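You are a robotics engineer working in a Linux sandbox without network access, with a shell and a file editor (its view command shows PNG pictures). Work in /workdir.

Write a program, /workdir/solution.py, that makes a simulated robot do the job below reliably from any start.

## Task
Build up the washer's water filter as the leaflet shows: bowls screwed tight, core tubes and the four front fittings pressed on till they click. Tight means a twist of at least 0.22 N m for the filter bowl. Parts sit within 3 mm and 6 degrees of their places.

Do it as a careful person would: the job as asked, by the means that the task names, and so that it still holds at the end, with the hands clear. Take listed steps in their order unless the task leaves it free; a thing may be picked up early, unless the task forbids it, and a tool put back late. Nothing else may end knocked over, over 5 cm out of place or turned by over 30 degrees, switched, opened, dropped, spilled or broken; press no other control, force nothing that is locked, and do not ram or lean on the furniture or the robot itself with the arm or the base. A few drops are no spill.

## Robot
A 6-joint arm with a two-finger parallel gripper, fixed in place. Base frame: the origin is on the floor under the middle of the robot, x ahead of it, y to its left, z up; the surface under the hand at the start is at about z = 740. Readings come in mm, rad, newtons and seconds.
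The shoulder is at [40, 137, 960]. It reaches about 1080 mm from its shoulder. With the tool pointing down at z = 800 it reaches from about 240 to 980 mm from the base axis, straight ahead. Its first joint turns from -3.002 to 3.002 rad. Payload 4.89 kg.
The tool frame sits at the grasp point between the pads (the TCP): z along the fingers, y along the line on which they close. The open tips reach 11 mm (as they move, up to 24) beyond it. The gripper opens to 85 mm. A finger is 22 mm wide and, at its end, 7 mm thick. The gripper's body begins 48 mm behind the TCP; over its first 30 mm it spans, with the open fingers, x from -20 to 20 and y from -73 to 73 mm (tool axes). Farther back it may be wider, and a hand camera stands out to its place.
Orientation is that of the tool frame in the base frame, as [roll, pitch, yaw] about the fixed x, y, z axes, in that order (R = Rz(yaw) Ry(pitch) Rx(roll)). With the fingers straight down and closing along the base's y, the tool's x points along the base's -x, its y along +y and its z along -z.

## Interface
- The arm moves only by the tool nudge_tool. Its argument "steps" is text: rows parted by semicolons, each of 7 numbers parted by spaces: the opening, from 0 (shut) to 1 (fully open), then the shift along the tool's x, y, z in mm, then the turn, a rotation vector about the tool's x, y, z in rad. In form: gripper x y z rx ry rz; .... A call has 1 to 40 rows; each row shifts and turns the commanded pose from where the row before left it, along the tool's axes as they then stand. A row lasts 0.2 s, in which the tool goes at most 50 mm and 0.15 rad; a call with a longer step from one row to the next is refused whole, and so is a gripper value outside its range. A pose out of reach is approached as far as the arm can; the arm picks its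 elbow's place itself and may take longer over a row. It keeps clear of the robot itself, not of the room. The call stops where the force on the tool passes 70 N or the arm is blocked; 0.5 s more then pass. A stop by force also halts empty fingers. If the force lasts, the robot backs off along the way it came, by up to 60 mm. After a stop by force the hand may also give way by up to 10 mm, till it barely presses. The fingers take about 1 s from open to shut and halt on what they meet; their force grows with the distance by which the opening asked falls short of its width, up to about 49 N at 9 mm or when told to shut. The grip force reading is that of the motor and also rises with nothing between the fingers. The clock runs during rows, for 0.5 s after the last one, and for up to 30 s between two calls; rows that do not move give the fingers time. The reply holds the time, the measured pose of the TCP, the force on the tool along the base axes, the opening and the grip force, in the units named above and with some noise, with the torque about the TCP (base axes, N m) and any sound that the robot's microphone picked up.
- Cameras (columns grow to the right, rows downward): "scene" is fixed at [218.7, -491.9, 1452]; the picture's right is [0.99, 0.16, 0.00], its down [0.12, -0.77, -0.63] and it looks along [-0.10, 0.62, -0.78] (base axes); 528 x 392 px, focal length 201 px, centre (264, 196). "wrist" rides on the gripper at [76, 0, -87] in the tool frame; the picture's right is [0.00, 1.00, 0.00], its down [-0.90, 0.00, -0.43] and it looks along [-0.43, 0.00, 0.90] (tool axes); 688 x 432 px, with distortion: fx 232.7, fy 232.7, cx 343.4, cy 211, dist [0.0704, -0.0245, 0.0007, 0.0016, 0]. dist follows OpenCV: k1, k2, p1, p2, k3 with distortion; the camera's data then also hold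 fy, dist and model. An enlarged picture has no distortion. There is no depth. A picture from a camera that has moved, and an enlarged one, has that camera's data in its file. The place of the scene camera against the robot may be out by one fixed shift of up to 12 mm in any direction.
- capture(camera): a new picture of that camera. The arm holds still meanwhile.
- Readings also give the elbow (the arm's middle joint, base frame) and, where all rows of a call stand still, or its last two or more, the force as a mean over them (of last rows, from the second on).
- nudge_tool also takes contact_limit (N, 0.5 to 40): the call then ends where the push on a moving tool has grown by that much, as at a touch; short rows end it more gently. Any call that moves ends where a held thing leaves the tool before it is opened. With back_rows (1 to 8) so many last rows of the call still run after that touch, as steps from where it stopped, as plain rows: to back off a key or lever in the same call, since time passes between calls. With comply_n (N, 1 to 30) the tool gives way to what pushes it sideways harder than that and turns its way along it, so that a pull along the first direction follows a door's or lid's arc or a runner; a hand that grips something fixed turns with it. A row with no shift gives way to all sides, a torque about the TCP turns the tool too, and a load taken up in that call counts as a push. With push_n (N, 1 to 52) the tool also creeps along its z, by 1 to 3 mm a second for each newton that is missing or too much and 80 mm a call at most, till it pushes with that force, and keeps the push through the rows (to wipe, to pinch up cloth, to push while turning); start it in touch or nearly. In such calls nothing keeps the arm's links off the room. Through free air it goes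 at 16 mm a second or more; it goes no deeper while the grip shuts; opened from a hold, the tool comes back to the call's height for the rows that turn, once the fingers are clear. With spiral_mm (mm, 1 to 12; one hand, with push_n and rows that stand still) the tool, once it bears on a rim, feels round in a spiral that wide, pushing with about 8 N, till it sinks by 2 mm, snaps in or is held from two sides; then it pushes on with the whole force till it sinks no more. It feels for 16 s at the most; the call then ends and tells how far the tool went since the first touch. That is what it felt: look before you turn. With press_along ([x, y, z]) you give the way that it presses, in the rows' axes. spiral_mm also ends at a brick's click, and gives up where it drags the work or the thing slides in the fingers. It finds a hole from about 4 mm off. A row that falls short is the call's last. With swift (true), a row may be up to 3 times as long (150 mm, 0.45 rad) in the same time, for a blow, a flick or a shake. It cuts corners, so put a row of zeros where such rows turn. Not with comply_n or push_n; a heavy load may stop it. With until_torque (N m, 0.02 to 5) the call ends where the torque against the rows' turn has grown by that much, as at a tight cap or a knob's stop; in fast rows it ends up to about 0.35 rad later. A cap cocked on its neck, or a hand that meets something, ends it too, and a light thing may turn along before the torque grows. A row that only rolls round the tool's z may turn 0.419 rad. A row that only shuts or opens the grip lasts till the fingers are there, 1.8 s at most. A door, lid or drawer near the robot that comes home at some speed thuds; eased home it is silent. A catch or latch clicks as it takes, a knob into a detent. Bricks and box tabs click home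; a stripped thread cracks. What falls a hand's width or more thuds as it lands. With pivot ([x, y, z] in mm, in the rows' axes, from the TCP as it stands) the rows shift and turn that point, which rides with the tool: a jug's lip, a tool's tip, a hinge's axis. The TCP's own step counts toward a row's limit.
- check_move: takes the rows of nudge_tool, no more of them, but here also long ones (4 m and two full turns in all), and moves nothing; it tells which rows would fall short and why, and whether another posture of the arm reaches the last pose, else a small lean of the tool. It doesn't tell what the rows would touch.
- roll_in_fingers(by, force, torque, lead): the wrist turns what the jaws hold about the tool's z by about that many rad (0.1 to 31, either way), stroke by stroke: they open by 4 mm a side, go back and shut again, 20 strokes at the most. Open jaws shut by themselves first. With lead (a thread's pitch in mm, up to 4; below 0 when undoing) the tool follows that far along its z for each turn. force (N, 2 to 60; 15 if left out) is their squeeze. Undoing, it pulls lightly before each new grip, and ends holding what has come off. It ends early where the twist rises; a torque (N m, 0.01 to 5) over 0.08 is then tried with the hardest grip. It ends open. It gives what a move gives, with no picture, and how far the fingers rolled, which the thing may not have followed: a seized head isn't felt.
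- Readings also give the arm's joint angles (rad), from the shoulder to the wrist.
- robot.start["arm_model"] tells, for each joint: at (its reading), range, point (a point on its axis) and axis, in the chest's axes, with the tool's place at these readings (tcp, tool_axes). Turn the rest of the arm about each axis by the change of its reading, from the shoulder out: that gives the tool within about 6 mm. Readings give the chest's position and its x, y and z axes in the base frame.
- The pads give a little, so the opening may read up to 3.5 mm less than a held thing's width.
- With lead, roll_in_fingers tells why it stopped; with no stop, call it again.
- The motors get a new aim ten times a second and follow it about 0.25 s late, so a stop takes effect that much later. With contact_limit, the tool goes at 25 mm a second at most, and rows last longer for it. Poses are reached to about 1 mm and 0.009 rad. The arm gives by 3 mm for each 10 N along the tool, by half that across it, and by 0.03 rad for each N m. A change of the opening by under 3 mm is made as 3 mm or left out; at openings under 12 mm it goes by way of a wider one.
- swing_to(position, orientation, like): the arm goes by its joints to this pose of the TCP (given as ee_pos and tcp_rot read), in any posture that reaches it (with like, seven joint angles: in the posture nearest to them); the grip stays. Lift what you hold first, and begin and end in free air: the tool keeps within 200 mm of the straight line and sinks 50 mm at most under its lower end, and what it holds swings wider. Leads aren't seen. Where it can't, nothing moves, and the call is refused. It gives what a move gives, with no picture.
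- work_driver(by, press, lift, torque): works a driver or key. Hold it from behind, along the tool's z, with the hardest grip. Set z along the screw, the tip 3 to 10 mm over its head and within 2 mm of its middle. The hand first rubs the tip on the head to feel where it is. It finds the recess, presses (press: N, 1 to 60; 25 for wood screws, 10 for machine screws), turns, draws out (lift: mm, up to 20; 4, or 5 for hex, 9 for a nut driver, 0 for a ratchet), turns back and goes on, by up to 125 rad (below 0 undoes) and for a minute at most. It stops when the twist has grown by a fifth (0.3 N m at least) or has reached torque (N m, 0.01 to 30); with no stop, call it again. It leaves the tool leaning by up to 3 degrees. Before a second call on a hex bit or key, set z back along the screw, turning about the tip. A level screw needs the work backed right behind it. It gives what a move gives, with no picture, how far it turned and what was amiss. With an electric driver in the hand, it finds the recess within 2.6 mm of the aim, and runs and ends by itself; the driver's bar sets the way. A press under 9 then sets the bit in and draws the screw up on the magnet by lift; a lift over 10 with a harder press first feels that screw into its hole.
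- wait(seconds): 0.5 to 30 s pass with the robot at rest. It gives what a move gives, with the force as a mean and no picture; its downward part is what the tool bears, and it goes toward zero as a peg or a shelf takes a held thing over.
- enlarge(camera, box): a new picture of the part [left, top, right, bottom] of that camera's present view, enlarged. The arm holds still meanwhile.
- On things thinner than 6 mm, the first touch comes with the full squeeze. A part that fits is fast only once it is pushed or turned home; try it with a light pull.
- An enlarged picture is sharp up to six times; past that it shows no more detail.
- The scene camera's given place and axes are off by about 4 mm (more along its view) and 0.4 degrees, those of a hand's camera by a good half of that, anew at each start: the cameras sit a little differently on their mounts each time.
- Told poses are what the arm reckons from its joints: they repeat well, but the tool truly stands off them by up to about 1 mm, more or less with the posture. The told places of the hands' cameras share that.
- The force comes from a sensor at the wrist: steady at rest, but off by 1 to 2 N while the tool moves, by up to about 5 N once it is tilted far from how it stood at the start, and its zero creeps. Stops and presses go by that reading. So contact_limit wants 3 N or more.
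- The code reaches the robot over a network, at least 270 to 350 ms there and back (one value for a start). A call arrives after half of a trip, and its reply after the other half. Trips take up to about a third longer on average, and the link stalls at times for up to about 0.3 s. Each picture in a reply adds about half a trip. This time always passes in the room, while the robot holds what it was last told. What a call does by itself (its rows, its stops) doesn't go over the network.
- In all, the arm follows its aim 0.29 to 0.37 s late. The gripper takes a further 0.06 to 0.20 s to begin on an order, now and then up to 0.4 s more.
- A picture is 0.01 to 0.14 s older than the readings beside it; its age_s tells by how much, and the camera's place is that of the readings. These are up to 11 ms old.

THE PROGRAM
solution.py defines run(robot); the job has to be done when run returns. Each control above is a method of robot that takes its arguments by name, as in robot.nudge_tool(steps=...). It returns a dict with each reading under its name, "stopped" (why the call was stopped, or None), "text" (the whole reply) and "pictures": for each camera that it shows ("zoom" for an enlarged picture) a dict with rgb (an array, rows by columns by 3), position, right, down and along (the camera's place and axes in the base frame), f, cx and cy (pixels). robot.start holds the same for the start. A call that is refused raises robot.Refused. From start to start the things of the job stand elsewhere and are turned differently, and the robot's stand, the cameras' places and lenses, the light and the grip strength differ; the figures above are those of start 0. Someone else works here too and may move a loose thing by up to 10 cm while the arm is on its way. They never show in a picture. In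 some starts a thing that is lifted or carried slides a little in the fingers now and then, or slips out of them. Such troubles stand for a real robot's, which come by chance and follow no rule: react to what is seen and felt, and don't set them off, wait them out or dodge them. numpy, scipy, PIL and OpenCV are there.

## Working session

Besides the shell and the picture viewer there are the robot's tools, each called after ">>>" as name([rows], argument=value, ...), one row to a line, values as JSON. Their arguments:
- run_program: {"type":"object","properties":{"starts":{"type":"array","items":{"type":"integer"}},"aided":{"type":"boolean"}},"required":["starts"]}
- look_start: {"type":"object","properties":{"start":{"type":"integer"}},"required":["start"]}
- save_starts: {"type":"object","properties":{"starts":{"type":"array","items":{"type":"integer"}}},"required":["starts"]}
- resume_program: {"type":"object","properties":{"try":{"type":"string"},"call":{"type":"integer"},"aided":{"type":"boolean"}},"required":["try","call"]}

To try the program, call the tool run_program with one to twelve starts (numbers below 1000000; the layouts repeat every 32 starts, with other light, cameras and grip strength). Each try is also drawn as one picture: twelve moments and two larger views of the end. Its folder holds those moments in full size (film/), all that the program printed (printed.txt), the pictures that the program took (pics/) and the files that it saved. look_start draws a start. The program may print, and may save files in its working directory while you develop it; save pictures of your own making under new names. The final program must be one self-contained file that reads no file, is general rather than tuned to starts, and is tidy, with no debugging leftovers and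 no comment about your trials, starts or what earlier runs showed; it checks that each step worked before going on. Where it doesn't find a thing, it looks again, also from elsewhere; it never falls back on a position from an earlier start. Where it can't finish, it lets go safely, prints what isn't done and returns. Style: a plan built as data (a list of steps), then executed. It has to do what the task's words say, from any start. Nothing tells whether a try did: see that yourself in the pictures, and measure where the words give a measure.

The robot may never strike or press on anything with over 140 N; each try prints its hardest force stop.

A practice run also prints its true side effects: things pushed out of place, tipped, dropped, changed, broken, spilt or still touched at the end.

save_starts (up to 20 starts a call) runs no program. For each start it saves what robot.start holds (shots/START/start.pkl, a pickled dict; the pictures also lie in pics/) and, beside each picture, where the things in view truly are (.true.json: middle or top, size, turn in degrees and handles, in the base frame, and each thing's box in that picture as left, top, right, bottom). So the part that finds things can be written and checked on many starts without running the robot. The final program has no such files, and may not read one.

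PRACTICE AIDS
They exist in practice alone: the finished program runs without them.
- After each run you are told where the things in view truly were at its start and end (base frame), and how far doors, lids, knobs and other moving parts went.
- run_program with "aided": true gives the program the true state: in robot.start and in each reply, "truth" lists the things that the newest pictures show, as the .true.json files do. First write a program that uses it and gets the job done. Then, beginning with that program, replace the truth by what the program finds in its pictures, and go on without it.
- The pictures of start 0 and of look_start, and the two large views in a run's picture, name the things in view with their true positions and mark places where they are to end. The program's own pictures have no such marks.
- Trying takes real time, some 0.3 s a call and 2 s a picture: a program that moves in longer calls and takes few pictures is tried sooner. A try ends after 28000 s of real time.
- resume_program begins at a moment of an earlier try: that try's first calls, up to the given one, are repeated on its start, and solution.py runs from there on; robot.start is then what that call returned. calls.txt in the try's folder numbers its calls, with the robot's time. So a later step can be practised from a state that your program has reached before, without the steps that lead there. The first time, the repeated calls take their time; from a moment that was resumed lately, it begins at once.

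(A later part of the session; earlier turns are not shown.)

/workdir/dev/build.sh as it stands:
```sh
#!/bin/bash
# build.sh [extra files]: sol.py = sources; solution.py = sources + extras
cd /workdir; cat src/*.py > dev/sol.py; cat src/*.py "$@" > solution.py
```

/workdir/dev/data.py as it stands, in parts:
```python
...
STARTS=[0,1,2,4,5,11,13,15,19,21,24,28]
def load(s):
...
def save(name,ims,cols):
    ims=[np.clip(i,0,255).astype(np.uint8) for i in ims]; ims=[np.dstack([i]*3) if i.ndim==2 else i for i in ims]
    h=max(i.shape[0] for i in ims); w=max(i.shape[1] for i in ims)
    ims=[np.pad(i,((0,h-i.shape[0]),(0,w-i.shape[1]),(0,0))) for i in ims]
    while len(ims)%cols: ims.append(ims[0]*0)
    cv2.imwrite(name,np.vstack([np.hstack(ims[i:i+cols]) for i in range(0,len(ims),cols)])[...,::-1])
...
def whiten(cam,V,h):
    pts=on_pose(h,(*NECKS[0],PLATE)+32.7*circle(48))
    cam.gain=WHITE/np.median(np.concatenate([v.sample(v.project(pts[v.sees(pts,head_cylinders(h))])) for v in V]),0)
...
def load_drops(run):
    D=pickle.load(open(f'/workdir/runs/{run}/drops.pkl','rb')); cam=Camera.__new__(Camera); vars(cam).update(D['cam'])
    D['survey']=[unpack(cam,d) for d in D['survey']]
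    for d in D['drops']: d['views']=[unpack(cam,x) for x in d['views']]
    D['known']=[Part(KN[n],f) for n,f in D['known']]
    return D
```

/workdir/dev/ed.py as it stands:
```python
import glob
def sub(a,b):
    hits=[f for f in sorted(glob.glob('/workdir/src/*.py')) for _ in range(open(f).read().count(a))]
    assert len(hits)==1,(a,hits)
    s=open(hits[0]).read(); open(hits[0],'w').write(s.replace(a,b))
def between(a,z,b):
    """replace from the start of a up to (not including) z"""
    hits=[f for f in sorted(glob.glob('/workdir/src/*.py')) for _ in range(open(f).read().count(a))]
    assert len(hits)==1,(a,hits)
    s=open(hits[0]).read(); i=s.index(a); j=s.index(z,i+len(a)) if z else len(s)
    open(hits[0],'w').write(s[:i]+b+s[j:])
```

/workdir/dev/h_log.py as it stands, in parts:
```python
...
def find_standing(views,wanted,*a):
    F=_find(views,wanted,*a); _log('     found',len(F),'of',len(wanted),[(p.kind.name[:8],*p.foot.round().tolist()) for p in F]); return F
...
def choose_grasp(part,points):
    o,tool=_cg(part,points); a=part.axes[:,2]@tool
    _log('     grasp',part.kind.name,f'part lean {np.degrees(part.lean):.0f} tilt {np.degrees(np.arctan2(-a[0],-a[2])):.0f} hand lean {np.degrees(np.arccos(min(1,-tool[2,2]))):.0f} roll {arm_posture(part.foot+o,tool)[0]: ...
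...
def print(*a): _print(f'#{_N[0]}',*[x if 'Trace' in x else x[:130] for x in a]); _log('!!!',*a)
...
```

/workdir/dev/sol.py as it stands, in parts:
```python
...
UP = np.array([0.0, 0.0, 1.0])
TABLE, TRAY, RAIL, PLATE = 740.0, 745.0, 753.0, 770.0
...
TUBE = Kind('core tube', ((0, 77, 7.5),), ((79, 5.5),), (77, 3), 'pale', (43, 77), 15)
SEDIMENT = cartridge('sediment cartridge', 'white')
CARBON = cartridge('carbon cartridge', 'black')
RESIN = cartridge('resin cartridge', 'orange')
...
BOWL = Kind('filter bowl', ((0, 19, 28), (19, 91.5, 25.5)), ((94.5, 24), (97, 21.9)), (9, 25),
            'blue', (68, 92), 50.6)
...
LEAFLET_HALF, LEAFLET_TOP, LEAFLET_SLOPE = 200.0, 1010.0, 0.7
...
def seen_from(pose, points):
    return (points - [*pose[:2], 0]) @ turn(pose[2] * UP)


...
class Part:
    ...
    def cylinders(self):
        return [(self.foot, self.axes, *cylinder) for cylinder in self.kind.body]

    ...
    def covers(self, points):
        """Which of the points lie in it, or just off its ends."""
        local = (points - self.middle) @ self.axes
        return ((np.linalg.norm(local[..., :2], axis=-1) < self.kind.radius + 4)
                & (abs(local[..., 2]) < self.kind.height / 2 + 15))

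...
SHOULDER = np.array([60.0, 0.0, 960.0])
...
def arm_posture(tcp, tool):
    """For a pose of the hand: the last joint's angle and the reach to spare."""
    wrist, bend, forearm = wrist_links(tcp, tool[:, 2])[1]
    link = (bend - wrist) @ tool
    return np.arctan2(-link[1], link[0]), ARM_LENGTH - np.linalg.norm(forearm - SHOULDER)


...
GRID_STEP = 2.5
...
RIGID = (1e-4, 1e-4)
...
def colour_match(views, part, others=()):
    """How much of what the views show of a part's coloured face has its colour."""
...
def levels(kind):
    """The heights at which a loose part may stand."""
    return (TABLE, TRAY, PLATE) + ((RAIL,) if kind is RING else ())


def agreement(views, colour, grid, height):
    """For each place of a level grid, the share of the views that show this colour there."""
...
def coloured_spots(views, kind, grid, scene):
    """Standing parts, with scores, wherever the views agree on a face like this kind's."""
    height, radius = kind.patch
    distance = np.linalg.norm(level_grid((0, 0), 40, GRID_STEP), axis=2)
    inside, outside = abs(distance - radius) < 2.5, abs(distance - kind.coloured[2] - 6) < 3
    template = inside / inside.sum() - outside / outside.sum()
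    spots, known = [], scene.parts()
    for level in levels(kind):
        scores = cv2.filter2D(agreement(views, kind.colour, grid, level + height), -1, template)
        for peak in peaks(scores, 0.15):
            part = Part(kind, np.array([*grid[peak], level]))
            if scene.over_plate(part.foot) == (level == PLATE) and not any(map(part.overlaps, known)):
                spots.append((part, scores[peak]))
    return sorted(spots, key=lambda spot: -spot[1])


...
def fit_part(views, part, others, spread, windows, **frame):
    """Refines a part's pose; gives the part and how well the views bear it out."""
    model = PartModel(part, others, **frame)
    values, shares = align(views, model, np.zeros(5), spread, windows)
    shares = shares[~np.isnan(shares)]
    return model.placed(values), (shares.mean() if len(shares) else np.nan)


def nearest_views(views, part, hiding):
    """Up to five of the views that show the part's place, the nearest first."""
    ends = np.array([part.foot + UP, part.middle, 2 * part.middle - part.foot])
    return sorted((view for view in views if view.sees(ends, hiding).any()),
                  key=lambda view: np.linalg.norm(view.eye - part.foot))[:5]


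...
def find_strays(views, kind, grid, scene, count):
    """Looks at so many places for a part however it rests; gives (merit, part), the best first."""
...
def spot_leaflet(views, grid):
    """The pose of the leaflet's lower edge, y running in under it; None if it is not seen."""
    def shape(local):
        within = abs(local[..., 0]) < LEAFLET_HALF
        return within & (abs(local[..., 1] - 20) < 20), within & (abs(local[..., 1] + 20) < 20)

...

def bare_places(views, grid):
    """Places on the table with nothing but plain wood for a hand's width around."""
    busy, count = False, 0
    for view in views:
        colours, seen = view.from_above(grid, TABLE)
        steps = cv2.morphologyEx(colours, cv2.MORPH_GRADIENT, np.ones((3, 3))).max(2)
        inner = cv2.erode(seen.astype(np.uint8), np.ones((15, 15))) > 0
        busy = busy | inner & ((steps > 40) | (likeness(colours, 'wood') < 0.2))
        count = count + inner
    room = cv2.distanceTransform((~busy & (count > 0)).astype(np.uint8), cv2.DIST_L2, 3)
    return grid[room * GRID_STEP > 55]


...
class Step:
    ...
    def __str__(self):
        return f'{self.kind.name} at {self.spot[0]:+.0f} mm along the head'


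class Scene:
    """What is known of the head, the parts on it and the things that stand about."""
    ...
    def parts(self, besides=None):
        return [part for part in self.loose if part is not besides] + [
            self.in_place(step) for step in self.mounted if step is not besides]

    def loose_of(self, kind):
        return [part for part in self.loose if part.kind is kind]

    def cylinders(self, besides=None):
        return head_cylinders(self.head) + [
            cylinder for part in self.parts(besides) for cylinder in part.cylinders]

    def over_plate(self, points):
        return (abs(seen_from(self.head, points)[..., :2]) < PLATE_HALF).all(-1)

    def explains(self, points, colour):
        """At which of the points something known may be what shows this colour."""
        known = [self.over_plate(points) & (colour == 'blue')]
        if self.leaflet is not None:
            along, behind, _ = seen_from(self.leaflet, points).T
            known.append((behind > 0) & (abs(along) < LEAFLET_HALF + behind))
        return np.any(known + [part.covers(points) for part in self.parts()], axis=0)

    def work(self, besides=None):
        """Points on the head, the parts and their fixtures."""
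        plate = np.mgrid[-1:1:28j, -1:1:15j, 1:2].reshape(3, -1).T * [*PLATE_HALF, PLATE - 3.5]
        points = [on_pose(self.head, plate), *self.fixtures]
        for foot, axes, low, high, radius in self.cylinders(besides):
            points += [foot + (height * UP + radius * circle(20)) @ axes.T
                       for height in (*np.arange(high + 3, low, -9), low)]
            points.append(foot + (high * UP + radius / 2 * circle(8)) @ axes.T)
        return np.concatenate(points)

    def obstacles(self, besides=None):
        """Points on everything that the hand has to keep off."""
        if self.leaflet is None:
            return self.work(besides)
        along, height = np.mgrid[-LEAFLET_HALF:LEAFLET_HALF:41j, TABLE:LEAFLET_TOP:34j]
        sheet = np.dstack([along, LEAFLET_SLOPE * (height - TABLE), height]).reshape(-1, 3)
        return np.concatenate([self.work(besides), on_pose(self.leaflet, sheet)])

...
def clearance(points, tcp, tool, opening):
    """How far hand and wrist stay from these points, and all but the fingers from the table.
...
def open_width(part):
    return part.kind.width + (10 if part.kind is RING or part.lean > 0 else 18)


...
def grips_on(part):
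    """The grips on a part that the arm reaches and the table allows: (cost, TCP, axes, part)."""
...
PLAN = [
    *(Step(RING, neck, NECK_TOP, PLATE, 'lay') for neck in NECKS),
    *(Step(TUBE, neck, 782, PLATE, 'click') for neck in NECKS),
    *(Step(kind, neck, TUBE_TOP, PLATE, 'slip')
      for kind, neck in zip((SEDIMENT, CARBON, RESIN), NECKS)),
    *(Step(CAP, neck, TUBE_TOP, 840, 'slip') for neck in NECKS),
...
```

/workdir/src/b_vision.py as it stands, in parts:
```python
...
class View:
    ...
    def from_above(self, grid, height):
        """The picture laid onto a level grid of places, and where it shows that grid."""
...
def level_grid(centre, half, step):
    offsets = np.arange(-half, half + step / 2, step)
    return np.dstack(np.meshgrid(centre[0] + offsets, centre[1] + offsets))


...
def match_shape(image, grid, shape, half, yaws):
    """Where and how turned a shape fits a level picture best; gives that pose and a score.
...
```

```bash
cd /workdir && dev/build.sh dev/h_log.py && cat > /tmp/t_far.py <<'E'
import sys; sys.path.insert(0,'/workdir/dev')
from data import *
import os
for s in (13,28,11):
    fn=f'/tmp/found{s}.pkl'
    cam,V,h,U=load(s); whiten(cam,V['cal'],h); sc=Scene(); sc.head=h; g=level_grid(h,560,GRID_STEP)
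    F=find_standing(V['survey'],[st.kind for st in PLAN],g,sc)
    L=spot_leaflet(V['survey'],g); sc.leaflet=L; sc.loose=F
    for p in F: p.foot[2]=min(levels(p.kind),key=lambda l:abs(l-p.foot[2]))
    pickle.dump((h,L,[(p.kind.name,p.foot) for p in F]),open(fn,'wb'))
    print(s,'head',h,'leaflet',L,[(p.kind.name[:5],*p.foot.round().tolist()) for p in F if p.kind in (BOWL,SEDIMENT,CARBON,RESIN)])
    for p in F:
        if p.kind is BOWL and np.linalg.norm(p.foot[:2])>1050:
            G=sorted(grips_on(p),key=lambda g:g[0]); print(p.foot,len(G))
            pts=sc.obstacles(p)
            for c,tcp,tool,way in G[::max(1,len(G)//12)]:
                a=UP@tool; print('  ',round(c,1),round(np.degrees(np.arctan2(-a[0],-a[2]))),tool[:,2],arm_posture(tcp,tool),clearance(pts,tcp,tool,open_width(p)),clearance(sc.work(p),tcp,tool,open_width(p)))
    print([(t['name'],t['centre']) for t in U if 'bowl' in t['name'] or 'leaf' in t['name']])
E
python /tmp/t_far.py; nproc
```

```text
13 head [738.57 330.18   3.45] leaflet [883.57 450.18  -0.78] [('carbo', 565.0, 707.0, 745.0), ('resin', 625.0, 647.0, 745.0), ('sedim', 685.0, 587.0, 745.0), ('filte', 1106.0, 145.0, 745.0), ('filte', 1046.0, 205.0, 745.0), ('filte', 986.0, 266.0, 745.0)]
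[1106.3   145.12  745.  ] 26
   35.1 43 [ 0.68  0.03 -0.73] (np.float64(-0.03325961743251064), np.float64(1.955069622026258)) 0.0 0.0
   35.4 43 [ 0.66  0.17 -0.73] (np.float64(-0.21882141134262542), np.float64(2.739850497505472)) 0.0 0.0
   43.5 -52 [ 0.7   0.35 -0.62] (np.float64(2.7724216666387105), np.float64(9.245763136676942)) 0.0 0.0
   46.5 -60 [ 0.73  0.47 -0.5 ] (np.float64(2.7473975466978064), np.float64(6.569956309973122)) 0.0 0.0
   46.8 -60 [ 0.81  0.31 -0.5 ] (np.float64(2.9106303955798074), np.float64(18.13855263239475)) 0.0 0.0
   58.1 52 [ 0.78 -0.04 -0.62] (np.float64(0.05106380623466884), np.float64(11.46337163781368)) 0.0 0.0
   58.3 52 [ 0.77 -0.13 -0.62] (np.float64(0.13203254549428894), np.float64(6.071198628077582)) 0.0 0.0
   58.6 52 [ 0.73  0.28 -0.62] (np.float64(-0.278385331982513), np.float64(13.525960107660808)) 0.0 0.0
   58.9 52 [ 0.66  0.42 -0.62] (np.float64(-0.4664224996913773), np.float64(3.2525882778520554)) 0.0 0.0
   61.1 60 [ 0.87 -0.05 -0.5 ] (np.float64(0.041924335143238525), np.float64(16.042448604476817)) 0.0 0.0
   61.2 60 [ 0.86 -0.14 -0.5 ] (np.float64(0.10860744034290974), np.float64(9.893386133787999)) 0.0 0.0
   61.4 60 [ 0.84 -0.23 -0.5 ] (np.float64(0.17766506542542085), np.float64(1.7071207284245702)) 0.0 0.0
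   61.6 60 [ 0.77  0.39 -0.5 ] (np.float64(-0.3086999689562065), np.float64(13.250482733772174)) 0.0 0.0
[1046.32  205.37  745.  ] 102
   32.0 34 [ 0.56  0.04 -0.83] (np.float64(0.002466586656844918), np.float64(30.203444179384405)) 1.5031388197009665 1.5031388197009665
   32.8 34 [ 0.53 -0.19 -0.83] (np.float64(0.41258206557096216), np.float64(10.043210112719748)) 10.259013497523178 10.259013497523178
   35.4 43 [ 0.68 -0.09 -0.73] (np.float64(0.18852607965554677), np.float64(41.09866384052373)) 4.192962727535839 4.192962727535839
   36.2 43 [ 0.58 -0.36 -0.73] (np.float64(0.5949967235798075), np.float64(5.666372820705874)) 0.0 0.0
   37.5 -34 [ 0.5   0.27 -0.83] (np.float64(2.7336193329067138), np.float64(27.96084621956402)) 3.0350094437424815 3.0350094437424815
   40.3 -43 [ 0.61 -0.3  -0.73] (np.float64(-2.6550671426434818), np.float64(16.34994233837017)) 13.37785343246972 13.37785343246972
   42.7 -52 [ 0.48  0.62 -0.62] (np.float64(2.3682401039087178), np.float64(30.639493709827207)) 1.3884058322395239 1.3884058322395239
   43.8 -52 [ 0.76 -0.19 -0.62] (np.float64(-2.890434819707043), np.float64(44.19555486820764)) 1.2980389156184806 1.2980389156184806
   46.5 -60 [ 0.78 -0.38 -0.5 ] (np.float64(-2.773983278426723), np.float64(23.28890787348371)) 0.0 0.0
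   58.3 52 [ 0.78 -0.11 -0.62] (np.float64(0.16580968439498936), np.float64(52.214952509083446)) 0.0 0.0
   59.1 52 [ 0.66 -0.42 -0.62] (np.float64(0.5393369308317728), np.float64(11.915651308830206)) 0.0 0.0
   61.3 60 [ 0.83  0.24 -0.5 ] (np.float64(-0.1336642099261333), np.float64(70.8005320813063)) 0.0 0.0
   61.9 60 [ 0.66  0.56 -0.5 ] (np.float64(-0.45849890092134127), np.float64(51.65547228501737)) 2.866405007077481 2.866405007077481
[('filter bowl', [986.0, 265.0, 793.0]), ('filter bowl', [1046.0, 205.0, 793.0]), ('filter bowl', [1107.0, 145.0, 793.0])]
28 head [724.6  260.8    0.85] leaflet [884.6  450.8   -0.79] [('carbo', 566.0, 707.0, 745.0), ('resin', 626.0, 647.0, 745.0), ('sedim', 686.0, 587.0, 745.0), ('filte', 987.0, 265.0, 745.0), ('filte', 1107.0, 145.0, 745.0), ('filte', 1047.0, 205.0, 745.0)]
[1106.66  144.89  745.  ] 28
   35.1 43 [ 0.68  0.06 -0.73] (np.float64(-0.06309390723606595), np.float64(2.2188052923295345)) 0.0 0.0
   35.5 43 [ 0.65  0.2  -0.73] (np.float64(-0.249728559959542), np.float64(1.8853038341117099)) 0.0 0.0
   43.3 -52 [ 0.64  0.45 -0.62] (np.float64(2.6418972176117004), np.float64(0.6226041657386077)) 0.0 0.0
   43.7 -52 [ 0.72  0.3  -0.62] (np.float64(2.834307596337057), np.float64(11.996102991496514)) 0.0 0.0
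   46.6 -60 [ 0.76  0.42 -0.5 ] (np.float64(2.806083370611521), np.float64(10.926353775490043)) 0.0 0.0
   58.0 52 [ 0.78 -0.02 -0.62] (np.float64(0.024961634147325017), np.float64(12.480445766278649)) 0.0 0.0
   58.2 52 [ 0.78 -0.1  -0.62] (np.float64(0.10551655669881535), np.float64(7.699315124959753)) 0.0 0.0
   58.4 52 [ 0.76 -0.18 -0.62] (np.float64(0.18778878939323335), np.float64(1.0885967260832103)) 0.0 0.0
   58.6 52 [ 0.72  0.3  -0.62] (np.float64(-0.30728505725273597), np.float64(11.996102991496514)) 0.0 0.0
   59.0 52 [ 0.64  0.45 -0.62] (np.float64(-0.4996954359780931), np.float64(0.6226041657386077)) 0.0 0.0
   61.1 60 [ 0.86  0.07 -0.5 ] (np.float64(-0.04535501428584672), np.float64(20.44569633535366)) 0.0 0.0
   61.2 60 [ 0.85  0.16 -0.5 ] (np.float64(-0.11226214818770988), np.float64(21.34349614832638)) 0.0 0.0
   61.4 60 [ 0.83  0.25 -0.5 ] (np.float64(-0.1817542699593877), np.float64(19.966038474735683)) 0.0 0.0
   61.7 60 [ 0.76  0.42 -0.5 ] (np.float64(-0.3355092829782722), np.float64(10.926353775490043)) 0.0 0.0
[1047.11  205.39  745.  ] 106
   32.1 34 [ 0.56  0.06 -0.83] (np.float64(-0.039855024097316255), np.float64(30.277643761134414)) 2.3914672486681186 2.3914672486681186
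   32.9 34 [ 0.49  0.29 -0.83] (np.float64(-0.45282094003664675), np.float64(25.58363888116071)) 2.4866060064622695 2.4866060064622695
   35.3 43 [ 0.68 -0.07 -0.73] (np.float64(0.14895135954689992), np.float64(42.77336986314572)) 2.5226326390877425 2.5226326390877425
   36.1 43 [ 0.59 -0.34 -0.73] (np.float64(0.5486329575963621), np.float64(9.517508484700215)) 0.0 0.0
   37.4 -34 [ 0.49  0.29 -0.83] (np.float64(2.6887717135531464), np.float64(25.58363888116071)) 2.486606006462266 2.486606006462266
   40.2 -43 [ 0.59 -0.34 -0.73] (np.float64(-2.5929596959934313), np.float64(9.517508484700215)) 14.47511937463269 14.47511937463269
   42.3 -52 [ 0.39  0.68 -0.62] (np.float64(2.17170205934779), np.float64(13.35230653144231)) 0.0 0.0
   43.5 -52 [ 0.67  0.4  -0.62] (np.float64(2.7648651519675864), np.float64(58.13193031906917)) 0.0 0.0
   46.3 -60 [ 0.64  0.59 -0.5 ] (np.float64(2.64049643162344), np.float64(47.30338201941947)) 5.178131273484615 5.178131273484615
   58.1 52 [ 0.78  0.01 -0.62] (np.float64(0.04899496701050753), np.float64(59.83799287286854)) 0.0 0.0
   58.8 52 [ 0.72 -0.31 -0.62] (np.float64(0.39523761426855464), np.float64(27.75261189406592)) 0.0 0.0
   61.1 60 [ 0.86  0.1  -0.5 ] (np.float64(-0.026374641357745542), np.float64(68.26248670017094)) 0.0 0.0
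   61.6 60 [ 0.75  0.44 -0.5 ] (np.float64(-0.31579036033266444), np.float64(61.97153638331815)) 0.0 0.0
   62.8 60 [ 0.43  0.76 -0.5 ] (np.float64(-0.8936335428635634), np.float64(16.521872633178873)) 0.0 0.0
[('filter bowl', [986.0, 266.0, 793.0]), ('filter bowl', [1046.0, 205.0, 793.0]), ('filter bowl', [1107.0, 145.0, 793.0])]
11 head [667.49 343.26   4.49] leaflet [872.49 558.26  -0.87] [('carbo', 530.0, 743.0, 745.0), ('resin', 590.0, 683.0, 745.0), ('sedim', 650.0, 623.0, 745.0), ('filte', 1072.0, 182.0, 745.0), ('filte', 952.0, 302.0, 745.0), ('filte', 1012.0, 242.0, 745.0)]
[1072.23  181.52  745.  ] 73
   32.0 34 [ 0.56  0.02 -0.83] (np.float64(0.008658409763297924), np.float64(8.980162776455359)) 1.4737058421963842 1.4737058421963842
   35.0 43 [ 0.68  0.03 -0.73] (np.float64(0.007941299852413174), np.float64(28.986240328564577)) 0.0 0.0
   35.6 43 [ 0.66 -0.19 -0.73] (np.float64(0.2890925680231206), np.float64(12.870140375271262)) 0.0 0.0
   37.5 -34 [ 0.51  0.25 -0.83] (np.float64(2.7415558512381715), np.float64(6.9140421477465)) 1.8461604153106883 1.8461604153106883
   40.5 -43 [ 0.61  0.3  -0.73] (np.float64(2.7702494906865036), np.float64(27.112441640827)) 0.0 0.0
   43.4 -52 [ 0.69 -0.37 -0.62] (np.float64(-2.701491553905896), np.float64(2.5092271552655347)) 6.669310084350641 6.669310084350641
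   45.7 -60 [ 0.48  0.72 -0.5 ] (np.float64(2.3293845051722286), np.float64(1.3330180047379372)) 15.0 15.0
   46.7 -60 [ 0.81 -0.32 -0.5 ] (np.float64(-2.854002184224679), np.float64(14.18237487668739)) 0.0 0.0
   58.3 52 [ 0.77 -0.13 -0.62] (np.float64(0.17012726813825083), np.float64(30.919585776876715)) 0.0 0.0
   58.9 52 [ 0.69 -0.37 -0.62] (np.float64(0.44010109968389793), np.float64(2.509227155265421)) 0.0 0.0
   61.1 60 [ 0.87 -0.06 -0.5 ] (np.float64(0.0722196972226072), np.float64(41.35997498560778)) 0.0 0.0
   61.6 60 [ 0.81 -0.32 -0.5 ] (np.float64(0.28759046936511423), np.float64(14.18237487668739)) 0.0 0.0
   62.6 60 [ 0.48  0.72 -0.5 ] (np.float64(-0.8122081484175648), np.float64(1.3330180047379372)) 3.455041880082362 3.455041880082362
[('filter bowl', [951.0, 301.0, 793.0]), ('filter bowl', [1011.0, 240.0, 793.0]), ('filter bowl', [1071.0, 180.0, 793.0])]
2
```

```bash
cd /workdir && ls shots | tr '\n' ' '; ls shots/0 shots/0/pics; python - <<'E'
import json
T=json.load(open('/workdir/shots/0/pics/000_scene.true.json'))
print(type(T), len(T))
for t in (T if isinstance(T,list) else T.get('things',T)): print(t)
E
```

```text
0 1 10 11 12 13 14 15 16 17 18 19 2 20 21 22 23 24 25 26 27 28 29 3 30 31 4 5 6 7 8 9 shots/0:
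pics
start.pkl

shots/0/pics:
000_scene.json
000_scene.png
000_scene.true.json
000_wrist.json
000_wrist.png
000_wrist.true.json
<class 'dict'> 2
{'name': 'filter head', 'centre': [626.0, 263.0, 763.0], 'size': [274.0, 139.0, 46.0], 'yaw': 34.0, 'tilt': 0, 'foot_top_z': [740.0, 786.0], 'box': [339, 156, 405, 195]}
{'name': 'seal ring', 'centre': [339.0, 481.0, 755.0], 'size': [56.0, 56.0, 4.0], 'yaw': -45.0, 'tilt': 0, 'foot_top_z': [753.0, 757.0]}
{'name': 'sediment cartridge', 'centre': [615.0, 516.0, 780.0], 'size': [34.0, 34.0, 70.0], 'yaw': -45.0, 'tilt': 0, 'foot_top_z': [745.0, 815.0], 'box': [358, 131, 369, 145]}
{'name': 'cartridge cap', 'centre': [442.0, 583.0, 752.0], 'size': [33.0, 33.0, 14.0], 'yaw': -45.0, 'tilt': 0, 'foot_top_z': [745.0, 758.0]}
{'name': 'seal ring', 'centre': [399.0, 421.0, 755.0], 'size': [56.0, 56.0, 4.0], 'yaw': -45.0, 'tilt': 0, 'foot_top_z': [753.0, 757.0]}
{'name': 'carbon cartridge', 'centre': [495.0, 636.0, 780.0], 'size': [34.0, 34.0, 70.0], 'yaw': -45.0, 'tilt': 0, 'foot_top_z': [745.0, 815.0], 'box': [335, 117, 344, 131]}
{'name': 'cartridge cap', 'centre': [502.0, 523.0, 752.0], 'size': [33.0, 33.0, 14.0], 'yaw': -45.0, 'tilt': 0, 'foot_top_z': [745.0, 758.0]}
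{'name': 'seal ring', 'centre': [459.0, 361.0, 755.0], 'size': [56.0, 56.0, 4.0], 'yaw': -45.0, 'tilt': 0, 'foot_top_z': [753.0, 757.0], 'box': [330, 154, 341, 161]}
{'name': 'resin cartridge', 'centre': [555.0, 576.0, 780.0], 'size': [34.0, 34.0, 70.0], 'yaw': -45.0, 'tilt': 0, 'foot_top_z': [745.0, 815.0], 'box': [346, 124, 356, 138]}
{'name': 'cartridge cap', 'centre': [562.0, 463.0, 752.0], 'size': [33.0, 33.0, 14.0], 'yaw': -45.0, 'tilt': 0, 'foot_top_z': [745.0, 758.0]}
{'name': 'core tube', 'centre': [392.0, 534.0, 784.0], 'size': [15.0, 15.0, 79.0], 'yaw': -45.0, 'tilt': 0, 'foot_top_z': [745.0, 824.0], 'box': [320, 125, 325, 139]}
{'name': 'filter bowl', 'centre': [916.0, 194.0, 793.0], 'size': [56.0, 56.0, 97.0], 'yaw': -45.0, 'tilt': 0, 'foot_top_z': [745.0, 842.0], 'box': [434, 175, 463, 198]}
{'name': 'core tube', 'centre': [452.0, 474.0, 784.0], 'size': [15.0, 15.0, 79.0], 'yaw': -45.0, 'tilt': 0, 'foot_top_z': [745.0, 824.0], 'box': [331, 133, 337, 146]}
{'name': 'filter bowl', 'centre': [976.0, 134.0, 793.0], 'size': [56.0, 56.0, 97.0], 'yaw': -45.0, 'tilt': 0, 'foot_top_z': [745.0, 842.0], 'box': [454, 187, 488, 211]}
{'name': 'core tube', 'centre': [513.0, 414.0, 784.0], 'size': [15.0, 15.0, 79.0], 'yaw': -45.0, 'tilt': 0, 'foot_top_z': [745.0, 824.0], 'box': [343, 141, 350, 154]}
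{'name': 'filter bowl', 'centre': [1036.0, 74.0, 793.0], 'size': [56.0, 56.0, 97.0], 'yaw': -45.0, 'tilt': 0, 'foot_top_z': [745.0, 842.0], 'box': [476, 201, 513, 225]}
```

View /workdir/start0/pics/000_scene.png

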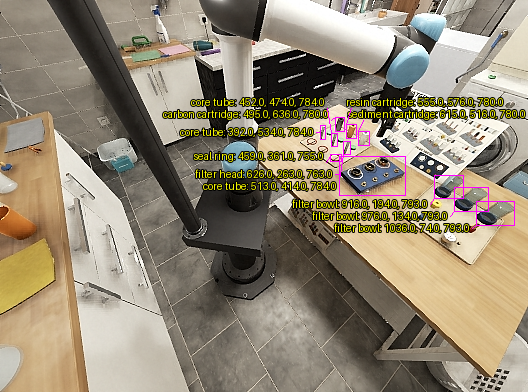

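```bash
cd /workdir && cat > /tmp/t_leaf.py <<'E'
import sys; sys.path.insert(0,'/workdir/dev')
from data import *
ims=[]
for s in (11,13):
    cam,V,h,U=load(s); whiten(cam,V['cal'],h); g=level_grid(h,560,GRID_STEP)[::2,::2]
    views=V['survey']
    ims.append(agreement(views,'white',g,TABLE)*255); ims.append(agreement(views,'pale',g,TABLE)*255)
    tot=0;cnt=0
    for v in views:
        c,seen=v.from_above(g,TABLE); tot=tot+c*seen[...,None]; cnt=cnt+seen
    ims.append(tot/np.maximum(cnt,1)[...,None])
for r in ('032_start1','032_start14'):
    D=load_drops(r); g=level_grid(D['head'],560,GRID_STEP)[::2,::2]; views=D['survey']
    ims.append(agreement(views,'white',g,TABLE)*255); ims.append(agreement(views,'pale',g,TABLE)*255)
    tot=0;cnt=0
    for v in views:
        c,seen=v.from_above(g,TABLE); tot=tot+c*seen[...,None]; cnt=cnt+seen
    ims.append(tot/np.maximum(cnt,1)[...,None])
save('/tmp/v.png',[cv2.resize(np.float32(i),None,fx=1.4,fy=1.4) for i in ims],3)
E
python /tmp/t_leaf.py
```

```text
(no output)
```

View /tmp/v.png

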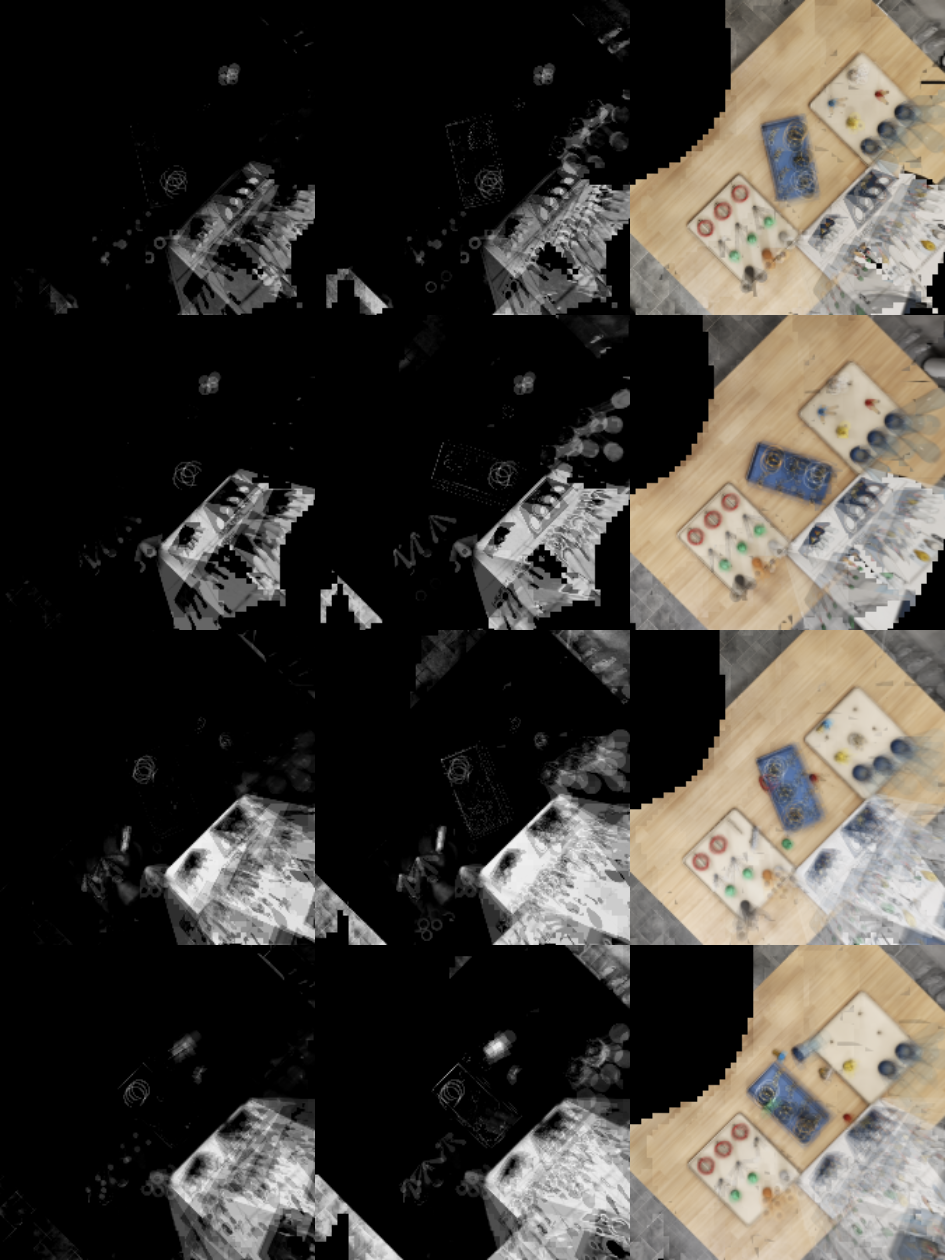

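```bash
cd /workdir && cat > /tmp/t_leaf2.py <<'E'
import sys; sys.path.insert(0,'/workdir/dev')
from data import *
def sets():
    for s in STARTS:
        cam,V,h,U=load(s); whiten(cam,V['cal'],h); yield s,V['survey'],h
    for s in (1,2,5,13,14,20):
        D=load_drops(f'032_start{s}'); yield s,D['survey'],D['head']
import json
for s,views,h in sets():
    T=json.load(open(f'/workdir/shots/{s}/pics/000_scene.true.json')); T=T['things']
    row=np.mean([np.array(t['centre'][:2])@[.7071,.7071] for t in T if t['name'] in('sediment cartridge','filter bowl')])
    g=level_grid(h,560,GRID_STEP)[::2,::2]
    P,W=agreement(views,'pale',g,TABLE),agreement(views,'wood',g,TABLE)
    facing = np.arctan2(*g.mean((0, 1))[::-1]) + np.radians(np.arange(-135, -45, 2)); out=[]
    for im,wd in ((P,10),(P,20),(P-W,10),(P-W,20)):
        def shape(local):
            within = abs(local[..., 0]) < LEAFLET_HALF
            return within & (abs(local[..., 1] - wd) < wd), within & (abs(local[..., 1] + wd) < wd)
        L,sc=match_shape(im,g,shape,210,facing); out.append(f'{L[:2]@[.7071,.7071]-row:4.0f} {(L[:2]-h[:2])@[.7071,-.7071]:4.0f} {np.degrees(L[2]):4.0f} {sc:.2f}')
    print(s,' | '.join(out),flush=True)
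E
python /tmp/t_leaf2.py
```

```text
0   55   46  -46 0.45 |   55   46  -46 0.42 |   55   53  -44 1.18 |   55   53  -44 1.20
1   56   11  -45 0.62 |   56   11  -45 0.51 |   56    4  -45 1.37 |   56    4  -45 1.29
2   55  -11  -46 0.55 |   55  -11  -46 0.48 |   55  -11  -46 1.34 |   55  -11  -46 1.29
4   57   11  -46 0.48 |   57   18  -46 0.44 |   57   -4  -46 1.21 |   57    4  -46 1.21
5   55   18  -45 0.56 |   55   18  -45 0.46 |   55   11  -45 1.30 |   55   11  -45 1.23
11  116    0  -46 0.18 |  116    0  -48 0.24 |   59   21  -46 0.70 |   63   25  -44 0.83
13   58   21  -45 0.44 |   54   25  -45 0.39 |   58   21  -45 1.16 |   58   21  -45 1.10
15   56   60  -45 0.34 |   56   67  -45 0.33 |   56   60  -45 1.01 |   60   57  -45 0.99
19   54   -0  -46 0.67 |   54   -7  -46 0.56 |   54  -14  -46 1.39 |   54  -14  -46 1.30
21   54   -4  -45 0.54 |   54   11  -45 0.47 |   54   -4  -45 1.32 |   54    4  -45 1.29
24   53    7  -45 0.60 |   53   14  -45 0.53 |   53    7  -45 1.35 |   53    7  -45 1.32
28   55  -21  -45 0.51 |   55  -14  -45 0.43 |   55  -21  -45 1.23 |   55  -21  -45 1.19
1   56   -4  -45 0.70 |   56   -4  -45 0.61 |   56   -4  -45 1.50 |   56    4  -45 1.45
2   55  -11  -46 0.62 |   55  -11  -46 0.54 |   55  -11  -46 1.44 |   55   -4  -46 1.38
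5   55   53  -45 0.55 |   55   39  -43 0.49 |   58   49  -43 1.28 |   58   42  -43 1.28
13   58   14  -45 0.54 |   58   14  -45 0.48 |   58   14  -45 1.34 |   58   14  -45 1.28
14   59   35  -45 0.50 |   55   39  -45 0.46 |   59   35  -45 1.23 |   59   49  -43 1.24
20   58    0  -46 0.35 |   58   14  -46 0.33 |   58   14  -46 1.08 |   58   14  -46 1.12
```

```bash
cd /workdir/dev && python - <<'E'
from ed import *
between('''        return within & (abs(local[..., 1] - 20) < 20)''','''

def bare_places''','''        return within & (abs(local[..., 1] - 10) < 10), within & (abs(local[..., 1] + 10) < 10)

    grid = grid[::2, ::2]
    paper = agreement(views, 'pale', grid, TABLE) - agreement(views, 'wood', grid, TABLE)
    facing = np.arctan2(*grid.mean((0, 1))[::-1]) + np.radians(np.arange(-135, -45, 2))
    pose, score = match_shape(paper, grid, shape, LEAFLET_HALF + 10, facing)
    return pose if score > 0.45 else None
''')
between('''    def explains(self''','''    def work(self''','''    def behind_leaflet(self, points):
        if self.leaflet is None:
            return np.zeros(points.shape[:-1], bool)
        along, behind, _ = seen_from(self.leaflet, points).T
        return (behind > 0) & (abs(along) < LEAFLET_HALF + behind)

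    def explains(self, points, colour):
        """At which of the points something known may be what shows this colour."""
        return np.any([self.over_plate(points) & (colour == 'blue'), self.behind_leaflet(points),
                       *(part.covers(points) for part in self.parts())], axis=0)

''')
sub('''            if scene.over_plate(part.foot) == (level == PLATE) and not any(map(part.overlaps, known)):
''','''            if (scene.over_plate(part.foot) == (level == PLATE)
                    and not scene.behind_leaflet(part.foot) and not any(map(part.overlaps, known))):
''')
E
cd /workdir; dev/build.sh dev/h_log.py
cat > /tmp/t_seq.py <<'E'
import sys; sys.path.insert(0,'/workdir/dev')
from data import *
for s in STARTS[int(sys.argv[1])::2]:
    cam,V,h,U=load(s); whiten(cam,V['cal'],h); sc=Scene(); sc.head=h; g=level_grid(h,560,GRID_STEP)
    sc.leaflet=spot_leaflet(V['survey'],g)
    F=find_standing(V['survey'],[st.kind for st in PLAN],g,sc); sc.loose=list(F)
    for p in F: p.foot[2]=min(levels(p.kind),key=lambda l:abs(l-p.foot[2]))
    G=[]; t2=time.time()
    for st in PLAN:
        if not sc.loose_of(st.kind): G.append(('MISSING',st.kind.name)); continue
        p=min(sc.loose_of(st.kind),key=lambda p:np.linalg.norm(p.foot-SHOULDER))
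        try:
            o,tool=choose_grasp(p,sc.obstacles(p)); a=UP@tool; room=clearance(sc.obstacles(p),p.foot+o,tool,open_width(p))
            if -a[2]<.999 or room<3: G.append((p.kind.name[:9],round(np.degrees(np.arctan2(-a[0],-a[2]))),round(arm_posture(p.foot+o,tool)[0],1),round(room)))
        except Trouble: G.append(("NO WAY",p.foot.round()))
        sc.loose.remove(p); sc.mounted.append(st)
    print(s,len(F),round(time.time()-t2),[tuple(map(str,x)) for x in G].__str__().replace("'",''),flush=True)
E
python /tmp/t_seq.py 0 > /tmp/o0 & python /tmp/t_seq.py 1 > /tmp/o1; wait; cat /tmp/o0 /tmp/o1
```

```text
0 18 4 [(filter bo, 26, -0.1, 15), (MISSING, filter bowl)]
2 19 4 [(filter bo, 17, 0.0, 15), (filter bo, 17, 0.0, 15), (filter bo, 34, 0.0, 15), (outlet ho, 17, -0.0, 15)]
5 19 4 [(filter bo, 17, 0.0, 15), (filter bo, 26, 0.0, 15), (filter bo, 34, 0.0, 15), (outlet ho, 17, 0.0, 15)]
13 19 4 [(filter bo, 17, 0.0, 15), (filter bo, 34, 0.0, 15), (filter bo, 43, -0.0, 15), (outlet ho, 17, 0.0, 15)]
19 19 4 [(filter bo, 17, -0.0, 15), (filter bo, 26, -0.0, 15), (filter bo, 43, -0.0, 15), (outlet ho, 17, 0.0, 15)]
24 19 4 [(filter bo, 17, -0.0, 15), (filter bo, 26, -0.0, 15)]
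1 19 4 [(filter bo, 17, -0.0, 15), (filter bo, 26, 0.0, 15), (filter bo, 34, -0.0, 15), (outlet ho, 17, 0.1, 15)]
4 19 4 [(filter bo, 17, -0.0, 15), (filter bo, 26, 0.0, 15), (filter bo, 43, -0.0, 15), (outlet ho, 17, -0.0, 15)]
11 19 4 [(filter bo, 17, 0.0, 15), (filter bo, 26, 0.0, 15), (filter bo, 34, 0.0, 15), (outlet ho, 17, -0.0, 15)]
15 19 4 [(filter bo, 17, 0.0, 15), (filter bo, 17, 0.0, 15), (filter bo, 34, 0.0, 15), (outlet ho, 17, 0.0, 15)]
21 19 4 [(filter bo, 17, 0.0, 15), (filter bo, 17, -0.0, 15)]
28 18 4 [(MISSING, core tube), (filter bo, 17, 0.0, 15), (filter bo, 34, -0.0, 15), (filter bo, 43, -0.1, 15), (outlet ho, 17, 0.0, 15)]
```

```bash
cd /workdir && cat > /tmp/t_miss.py <<'E'
import sys; sys.path.insert(0,'/workdir/dev')
from data import *
for s,kind in ((0,BOWL),(28,TUBE)):
    cam,V,h,U=load(s); whiten(cam,V['cal'],h); sc=Scene(); sc.head=h; g=level_grid(h,560,GRID_STEP)
    views=V['survey']; sc.leaflet=spot_leaflet(views,g); hiding=sc.cylinders(); print(s,len(views),sc.leaflet,[t['centre'] for t in U if t['name']==kind.name])
    for i,(spot,c) in enumerate(coloured_spots(views,kind,g,sc)[:40]):
        near=nearest_views(views,spot,hiding)
        if len(near)>=2:
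            part,share=fit_part(near,spot,hiding,(5,5,2,*RIGID),(5,3,2,1.5,1)); cm=colour_match(near,part,hiding)
            m=share**2*np.sqrt(c*cm)*len(near)/(len(near)+1)
            if m>0.03: print('  ',i,spot.foot,part.foot,len(near),f'c {c:.2f} share {share:.2f} col {cm:.2f} m {m:.3f}')
        else: print('  few',spot.foot)
E
python /tmp/t_miss.py
```

```text
0 10 [815.75 376.98  -0.77] [[916.0, 194.0, 793.0], [976.0, 134.0, 793.0], [1036.0, 74.0, 793.0]]
   1 [918.25 191.98 745.  ] [915.15 193.21 745.5 ] 4 c 0.33 share 0.69 col 0.51 m 0.157
   2 [920.75 194.48 740.  ] [915.25 193.23 745.34] 4 c 0.30 share 0.69 col 0.51 m 0.150
   3 [1038.25   74.48  745.  ] [1034.71   73.59  745.85] 3 c 0.27 share 0.66 col 0.38 m 0.105
   11 [978.25 139.48 745.  ] [975.87 134.65 744.47] 3 c 0.20 share 0.56 col 0.33 m 0.060
   15 [1040.75   74.48  740.  ] [1034.79   73.61  745.76] 3 c 0.19 share 0.66 col 0.38 m 0.087
28 10 [884.6  450.8   -0.79] [[463.0, 605.0, 784.0], [523.0, 545.0, 784.0], [583.0, 485.0, 784.0]]
   0 [464.6 605.8 740. ] [463.56 606.51 742.53] 3 c 0.70 share 0.76 col 1.00 m 0.365
   1 [582.1 483.3 745. ] [583.82 484.56 744.21] 3 c 0.69 share 0.86 col 1.00 m 0.458
   2 [462.1 603.3 745. ] [463.53 606.38 742.75] 3 c 0.69 share 0.76 col 1.00 m 0.356
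   3 [584.6 485.8 740. ] [583.95 484.73 743.86] 3 c 0.67 share 0.85 col 1.00 m 0.445
   5 [1062.1  195.8  740. ] [1064.03  194.62  739.49] 2 c 0.52 share 0.37 col 0.95 m 0.064
   9 [1059.6  193.3  745. ] [1060.66  192.98  743.86] 2 c 0.48 share 0.34 col 0.96 m 0.052
   11 [672.1 578.3 745. ] [673.54 579.11 746.88] 4 c 0.44 share 0.33 col 0.90 m 0.054
   12 [694.6 578.3 740. ] [693.47 579.4  740.45] 5 c 0.44 share 0.31 col 1.00 m 0.054
   13 [672.1 578.3 740. ] [672.81 579.07 739.9 ] 4 c 0.43 share 0.28 col 1.00 m 0.042
   14 [689.6 595.8 740. ] [689.13 596.52 739.07] 4 c 0.42 share 0.26 col 1.00 m 0.035
   17 [1144.6  153.3  740. ] [1144.2   153.29  738.5 ] 3 c 0.40 share 0.33 col 1.00 m 0.052
   18 [1014.6  200.8  745. ] [1013.    200.07  744.43] 2 c 0.40 share 0.34 col 0.77 m 0.042
   20 [1017.1  278.3  745. ] [1020.04  282.23  745.08] 3 c 0.40 share 0.33 col 0.71 m 0.044
   21 [814.6 520.8 740. ] [815.37 521.38 740.73] 4 c 0.39 share 0.33 col 1.00 m 0.056
   22 [727.1 555.8 745. ] [729.39 554.11 745.  ] 4 c 0.39 share 0.34 col 0.92 m 0.057
   23 [1022.1  278.3  740. ] [1024.43  279.19  740.77] 3 c 0.39 share 0.33 col 0.92 m 0.049
   24 [1019.6  200.8  740. ] [1013.37  200.23  740.69] 2 c 0.39 share 0.38 col 0.56 m 0.045
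   25 [684.6 595.8 745. ] [685.13 596.63 744.55] 4 c 0.38 share 0.28 col 0.90 m 0.037
   26 [962.1 250.8 745. ] [961.06 251.62 744.37] 3 c 0.38 share 0.27 col 0.80 m 0.031
   27 [812.1 518.3 745. ] [814.14 518.48 744.87] 3 c 0.37 share 0.37 col 1.00 m 0.061
   28 [1142.1  153.3  745. ] [1144.29  153.35  744.88] 3 c 0.37 share 0.32 col 0.95 m 0.046
   29 [727.1 558.3 740. ] [727.6  558.33 740.06] 4 c 0.37 share 0.34 col 0.91 m 0.053
   30 [1109.6 -151.7  740. ] [1111.71 -153.85  740.41] 2 c 0.35 share 0.35 col 0.78 m 0.043
   34 [967.1 253.3 740. ] [966.09 252.59 739.83] 3 c 0.34 share 0.33 col 0.80 m 0.043
   35 [892.1 440.8 745. ] [890.03 442.23 746.28] 2 c 0.34 share 0.34 col 0.96 m 0.044
   36 [1109.6  155.8  740. ] [1107.79  156.57  741.17] 3 c 0.34 share 0.28 col 0.97 m 0.034
   38 [969.6 275.8 740. ] [970.41 277.53 740.43] 4 c 0.33 share 0.31 col 0.89 m 0.041
   39 [937.1 285.8 745. ] [936.52 285.05 744.94] 3 c 0.33 share 0.34 col 0.48 m 0.033
```

```bash
cd /workdir && cat > /tmp/t_stray.py <<'E'
import sys; sys.path.insert(0,'/workdir/dev')
from data import *
for s in (1,2,5,13,14,20)[int(sys.argv[1])::2]:
    D=load_drops(f'032_start{s}'); views=D['survey']; sc=Scene(); sc.head=D['head']; g=level_grid(sc.head,560,GRID_STEP)
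    sc.leaflet=spot_leaflet(views,g); sc.loose=list(D['known'])
    print('start',s,len(views),'known',len(sc.loose))
    for d in D['drops']:
        kind=KN[d['kind']]; t=time.time(); F=find_strays(views,kind,g,sc,6); t=time.time()-t
        print('  ',kind.name[:14],d['centre'],'tilt',d['truth']['tilt'],f'{t:.0f}s',[(round(float(m),2),int(np.linalg.norm(p.middle-d['centre'])),round(np.degrees(p.lean))) for m,p in F[:5]],flush=True)
E
python /tmp/t_stray.py 0 > /tmp/o0 & python /tmp/t_stray.py 1 > /tmp/o1; wait; cat /tmp/o0 /tmp/o1
```

```text
start 1 17 known 11
   seal ring [599. 311. 765.] tilt 63 17s [(0.61, 1, 119), (0.11, 340, 78), (0.07, 271, 141), (0.03, 188, 17)]
   core tube [561. 503. 755.] tilt 95 21s [(0.57, 1, 94), (0.23, 392, 129), (0.18, 409, 122), (0.15, 182, 99), (0.11, 251, 136)]
   resin cartridg [608. 635. 780.] tilt 0 23s [(0.67, 0, 180), (0.57, 0, 0), (0.57, 0, 0), (0.03, 21, 7), (0.01, 408, 5)]
   cartridge cap [679. 527. 747.] tilt 180 15s [(0.75, 0, 180), (0.62, 1, 0), (0.62, 1, 0)]
start 5 17 known 10
   seal ring [532. 504. 769.] tilt 124 19s [(0.84, 26, 178), (0.82, 26, 0), (0.82, 27, 0), (0.82, 27, 1), (0.1, 174, 56)]
   core tube [612. 546. 756.] tilt 84 21s [(0.28, 453, 78), (0.16, 385, 125), (0.16, 101, 96), (0.09, 365, 109), (0.09, 805, 16)]
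   sediment cartr [681. 607. 766.] tilt 97 25s [(0.53, 0, 95), (0.15, 357, 124), (0.05, 331, 7), (0.05, 168, 144), (0.05, 69, 9)]
   cartridge cap [688. 545. 747.] tilt 0 13s [(0.58, 2, 179), (0.55, 0, 2), (0.55, 0, 2)]
   filter bowl [612. 186. 767.] tilt 92 29s [(0.33, 0, 92), (0.08, 403, 39), (0.08, 221, 88), (0.07, 238, 3), (0.07, 209, 9)]
start 14 17 known 10
   core tube [483. 494. 784.] tilt 0 19s [(0.6, 1, 0), (0.6, 1, 0), (0.23, 419, 133), (0.19, 434, 142), (0.17, 377, 118)]
   carbon cartrid [650. 406. 787.] tilt 90 17s [(0.56, 1, 90), (0.17, 490, 97), (0.16, 642, 95), (0.09, 602, 105), (0.07, 685, 7)]
   cartridge cap [518. 373. 777.] tilt 0 13s [(0.7, 1, 178), (0.59, 1, 0)]
   filter bowl [664. 171. 774.] tilt 81 31s [(0.53, 6, 82), (0.09, 419, 54), (0.08, 346, 64), (0.07, 183, 6), (0.07, 332, 49)]
start 2 17 known 11
   seal ring [546. 344. 754.] tilt 165 12s [(0.62, 0, 169), (0.52, 1, 15), (0.51, 0, 15), (0.5, 1, 15), (0.2, 197, 153)]
   core tube [654. 292. 779.] tilt 0 20s [(0.21, 517, 148), (0.14, 19, 88), (0.11, 183, 120), (0.1, 525, 4), (0.09, 172, 117)]
   carbon cartrid [612. 509. 762.] tilt 90 19s [(0.53, 0, 90), (0.15, 875, 124), (0.14, 936, 130), (0.13, 243, 118), (0.12, 588, 87)]
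   filter bowl [664. -67. 767.] tilt 92 33s [(0.51, 0, 92), (0.07, 449, 24), (0.05, 215, 3), (0.05, 256, 3), (0.04, 250, 4)]
start 13 17 known 10
   seal ring [740. 352. 774.] tilt 4 18s [(0.82, 1, 4), (0.82, 1, 4), (0.07, 382, 128), (0.06, 320, 95), (0.02, 388, 14)]
   core tube [601. 472. 785.] tilt 0 21s [(0.62, 0, 0), (0.62, 0, 0), (0.18, 416, 81), (0.14, 120, 97), (0.13, 520, 135)]
   sediment cartr [673. 580. 762.] tilt 90 23s [(0.48, 0, 90), (0.12, 409, 59), (0.11, 583, 162), (0.09, 206, 96), (0.09, 77, 139)]
   cartridge cap [792. 396. 777.] tilt 0 13s [(0.75, 1, 178), (0.55, 1, 2)]
   filter bowl [750. 112. 767.] tilt 92 29s [(0.45, 0, 91), (0.08, 436, 44), (0.06, 383, 83), (0.06, 364, 57), (0.06, 165, 3)]
start 20 17 known 10
   seal ring [376. 439. 753.] tilt 12 12s [(0.68, 0, 167), (0.66, 0, 13), (0.66, 0, 13), (0.65, 0, 13), (0.19, 150, 45)]
   core tube [429. 498. 784.] tilt 0 19s [(0.52, 0, 0), (0.52, 0, 0), (0.25, 24, 180), (0.19, 132, 8), (0.18, 133, 9)]
   resin cartridg [539. 538. 766.] tilt 97 22s [(0.64, 0, 97), (0.03, 794, 5), (0.02, 648, 7), (0.02, 795, 7), (0.02, 732, 3)]
   cartridge cap [503. 487. 756.] tilt 161 14s [(0.69, 0, 160), (0.54, 1, 20), (0.12, 7, 21)]
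   filter bowl [908. 297. 773.] tilt 101 31s [(0.59, 0, 101), (0.08, 344, 2), (0.08, 369, 115), (0.08, 404, 5), (0.07, 267, 90)]
```

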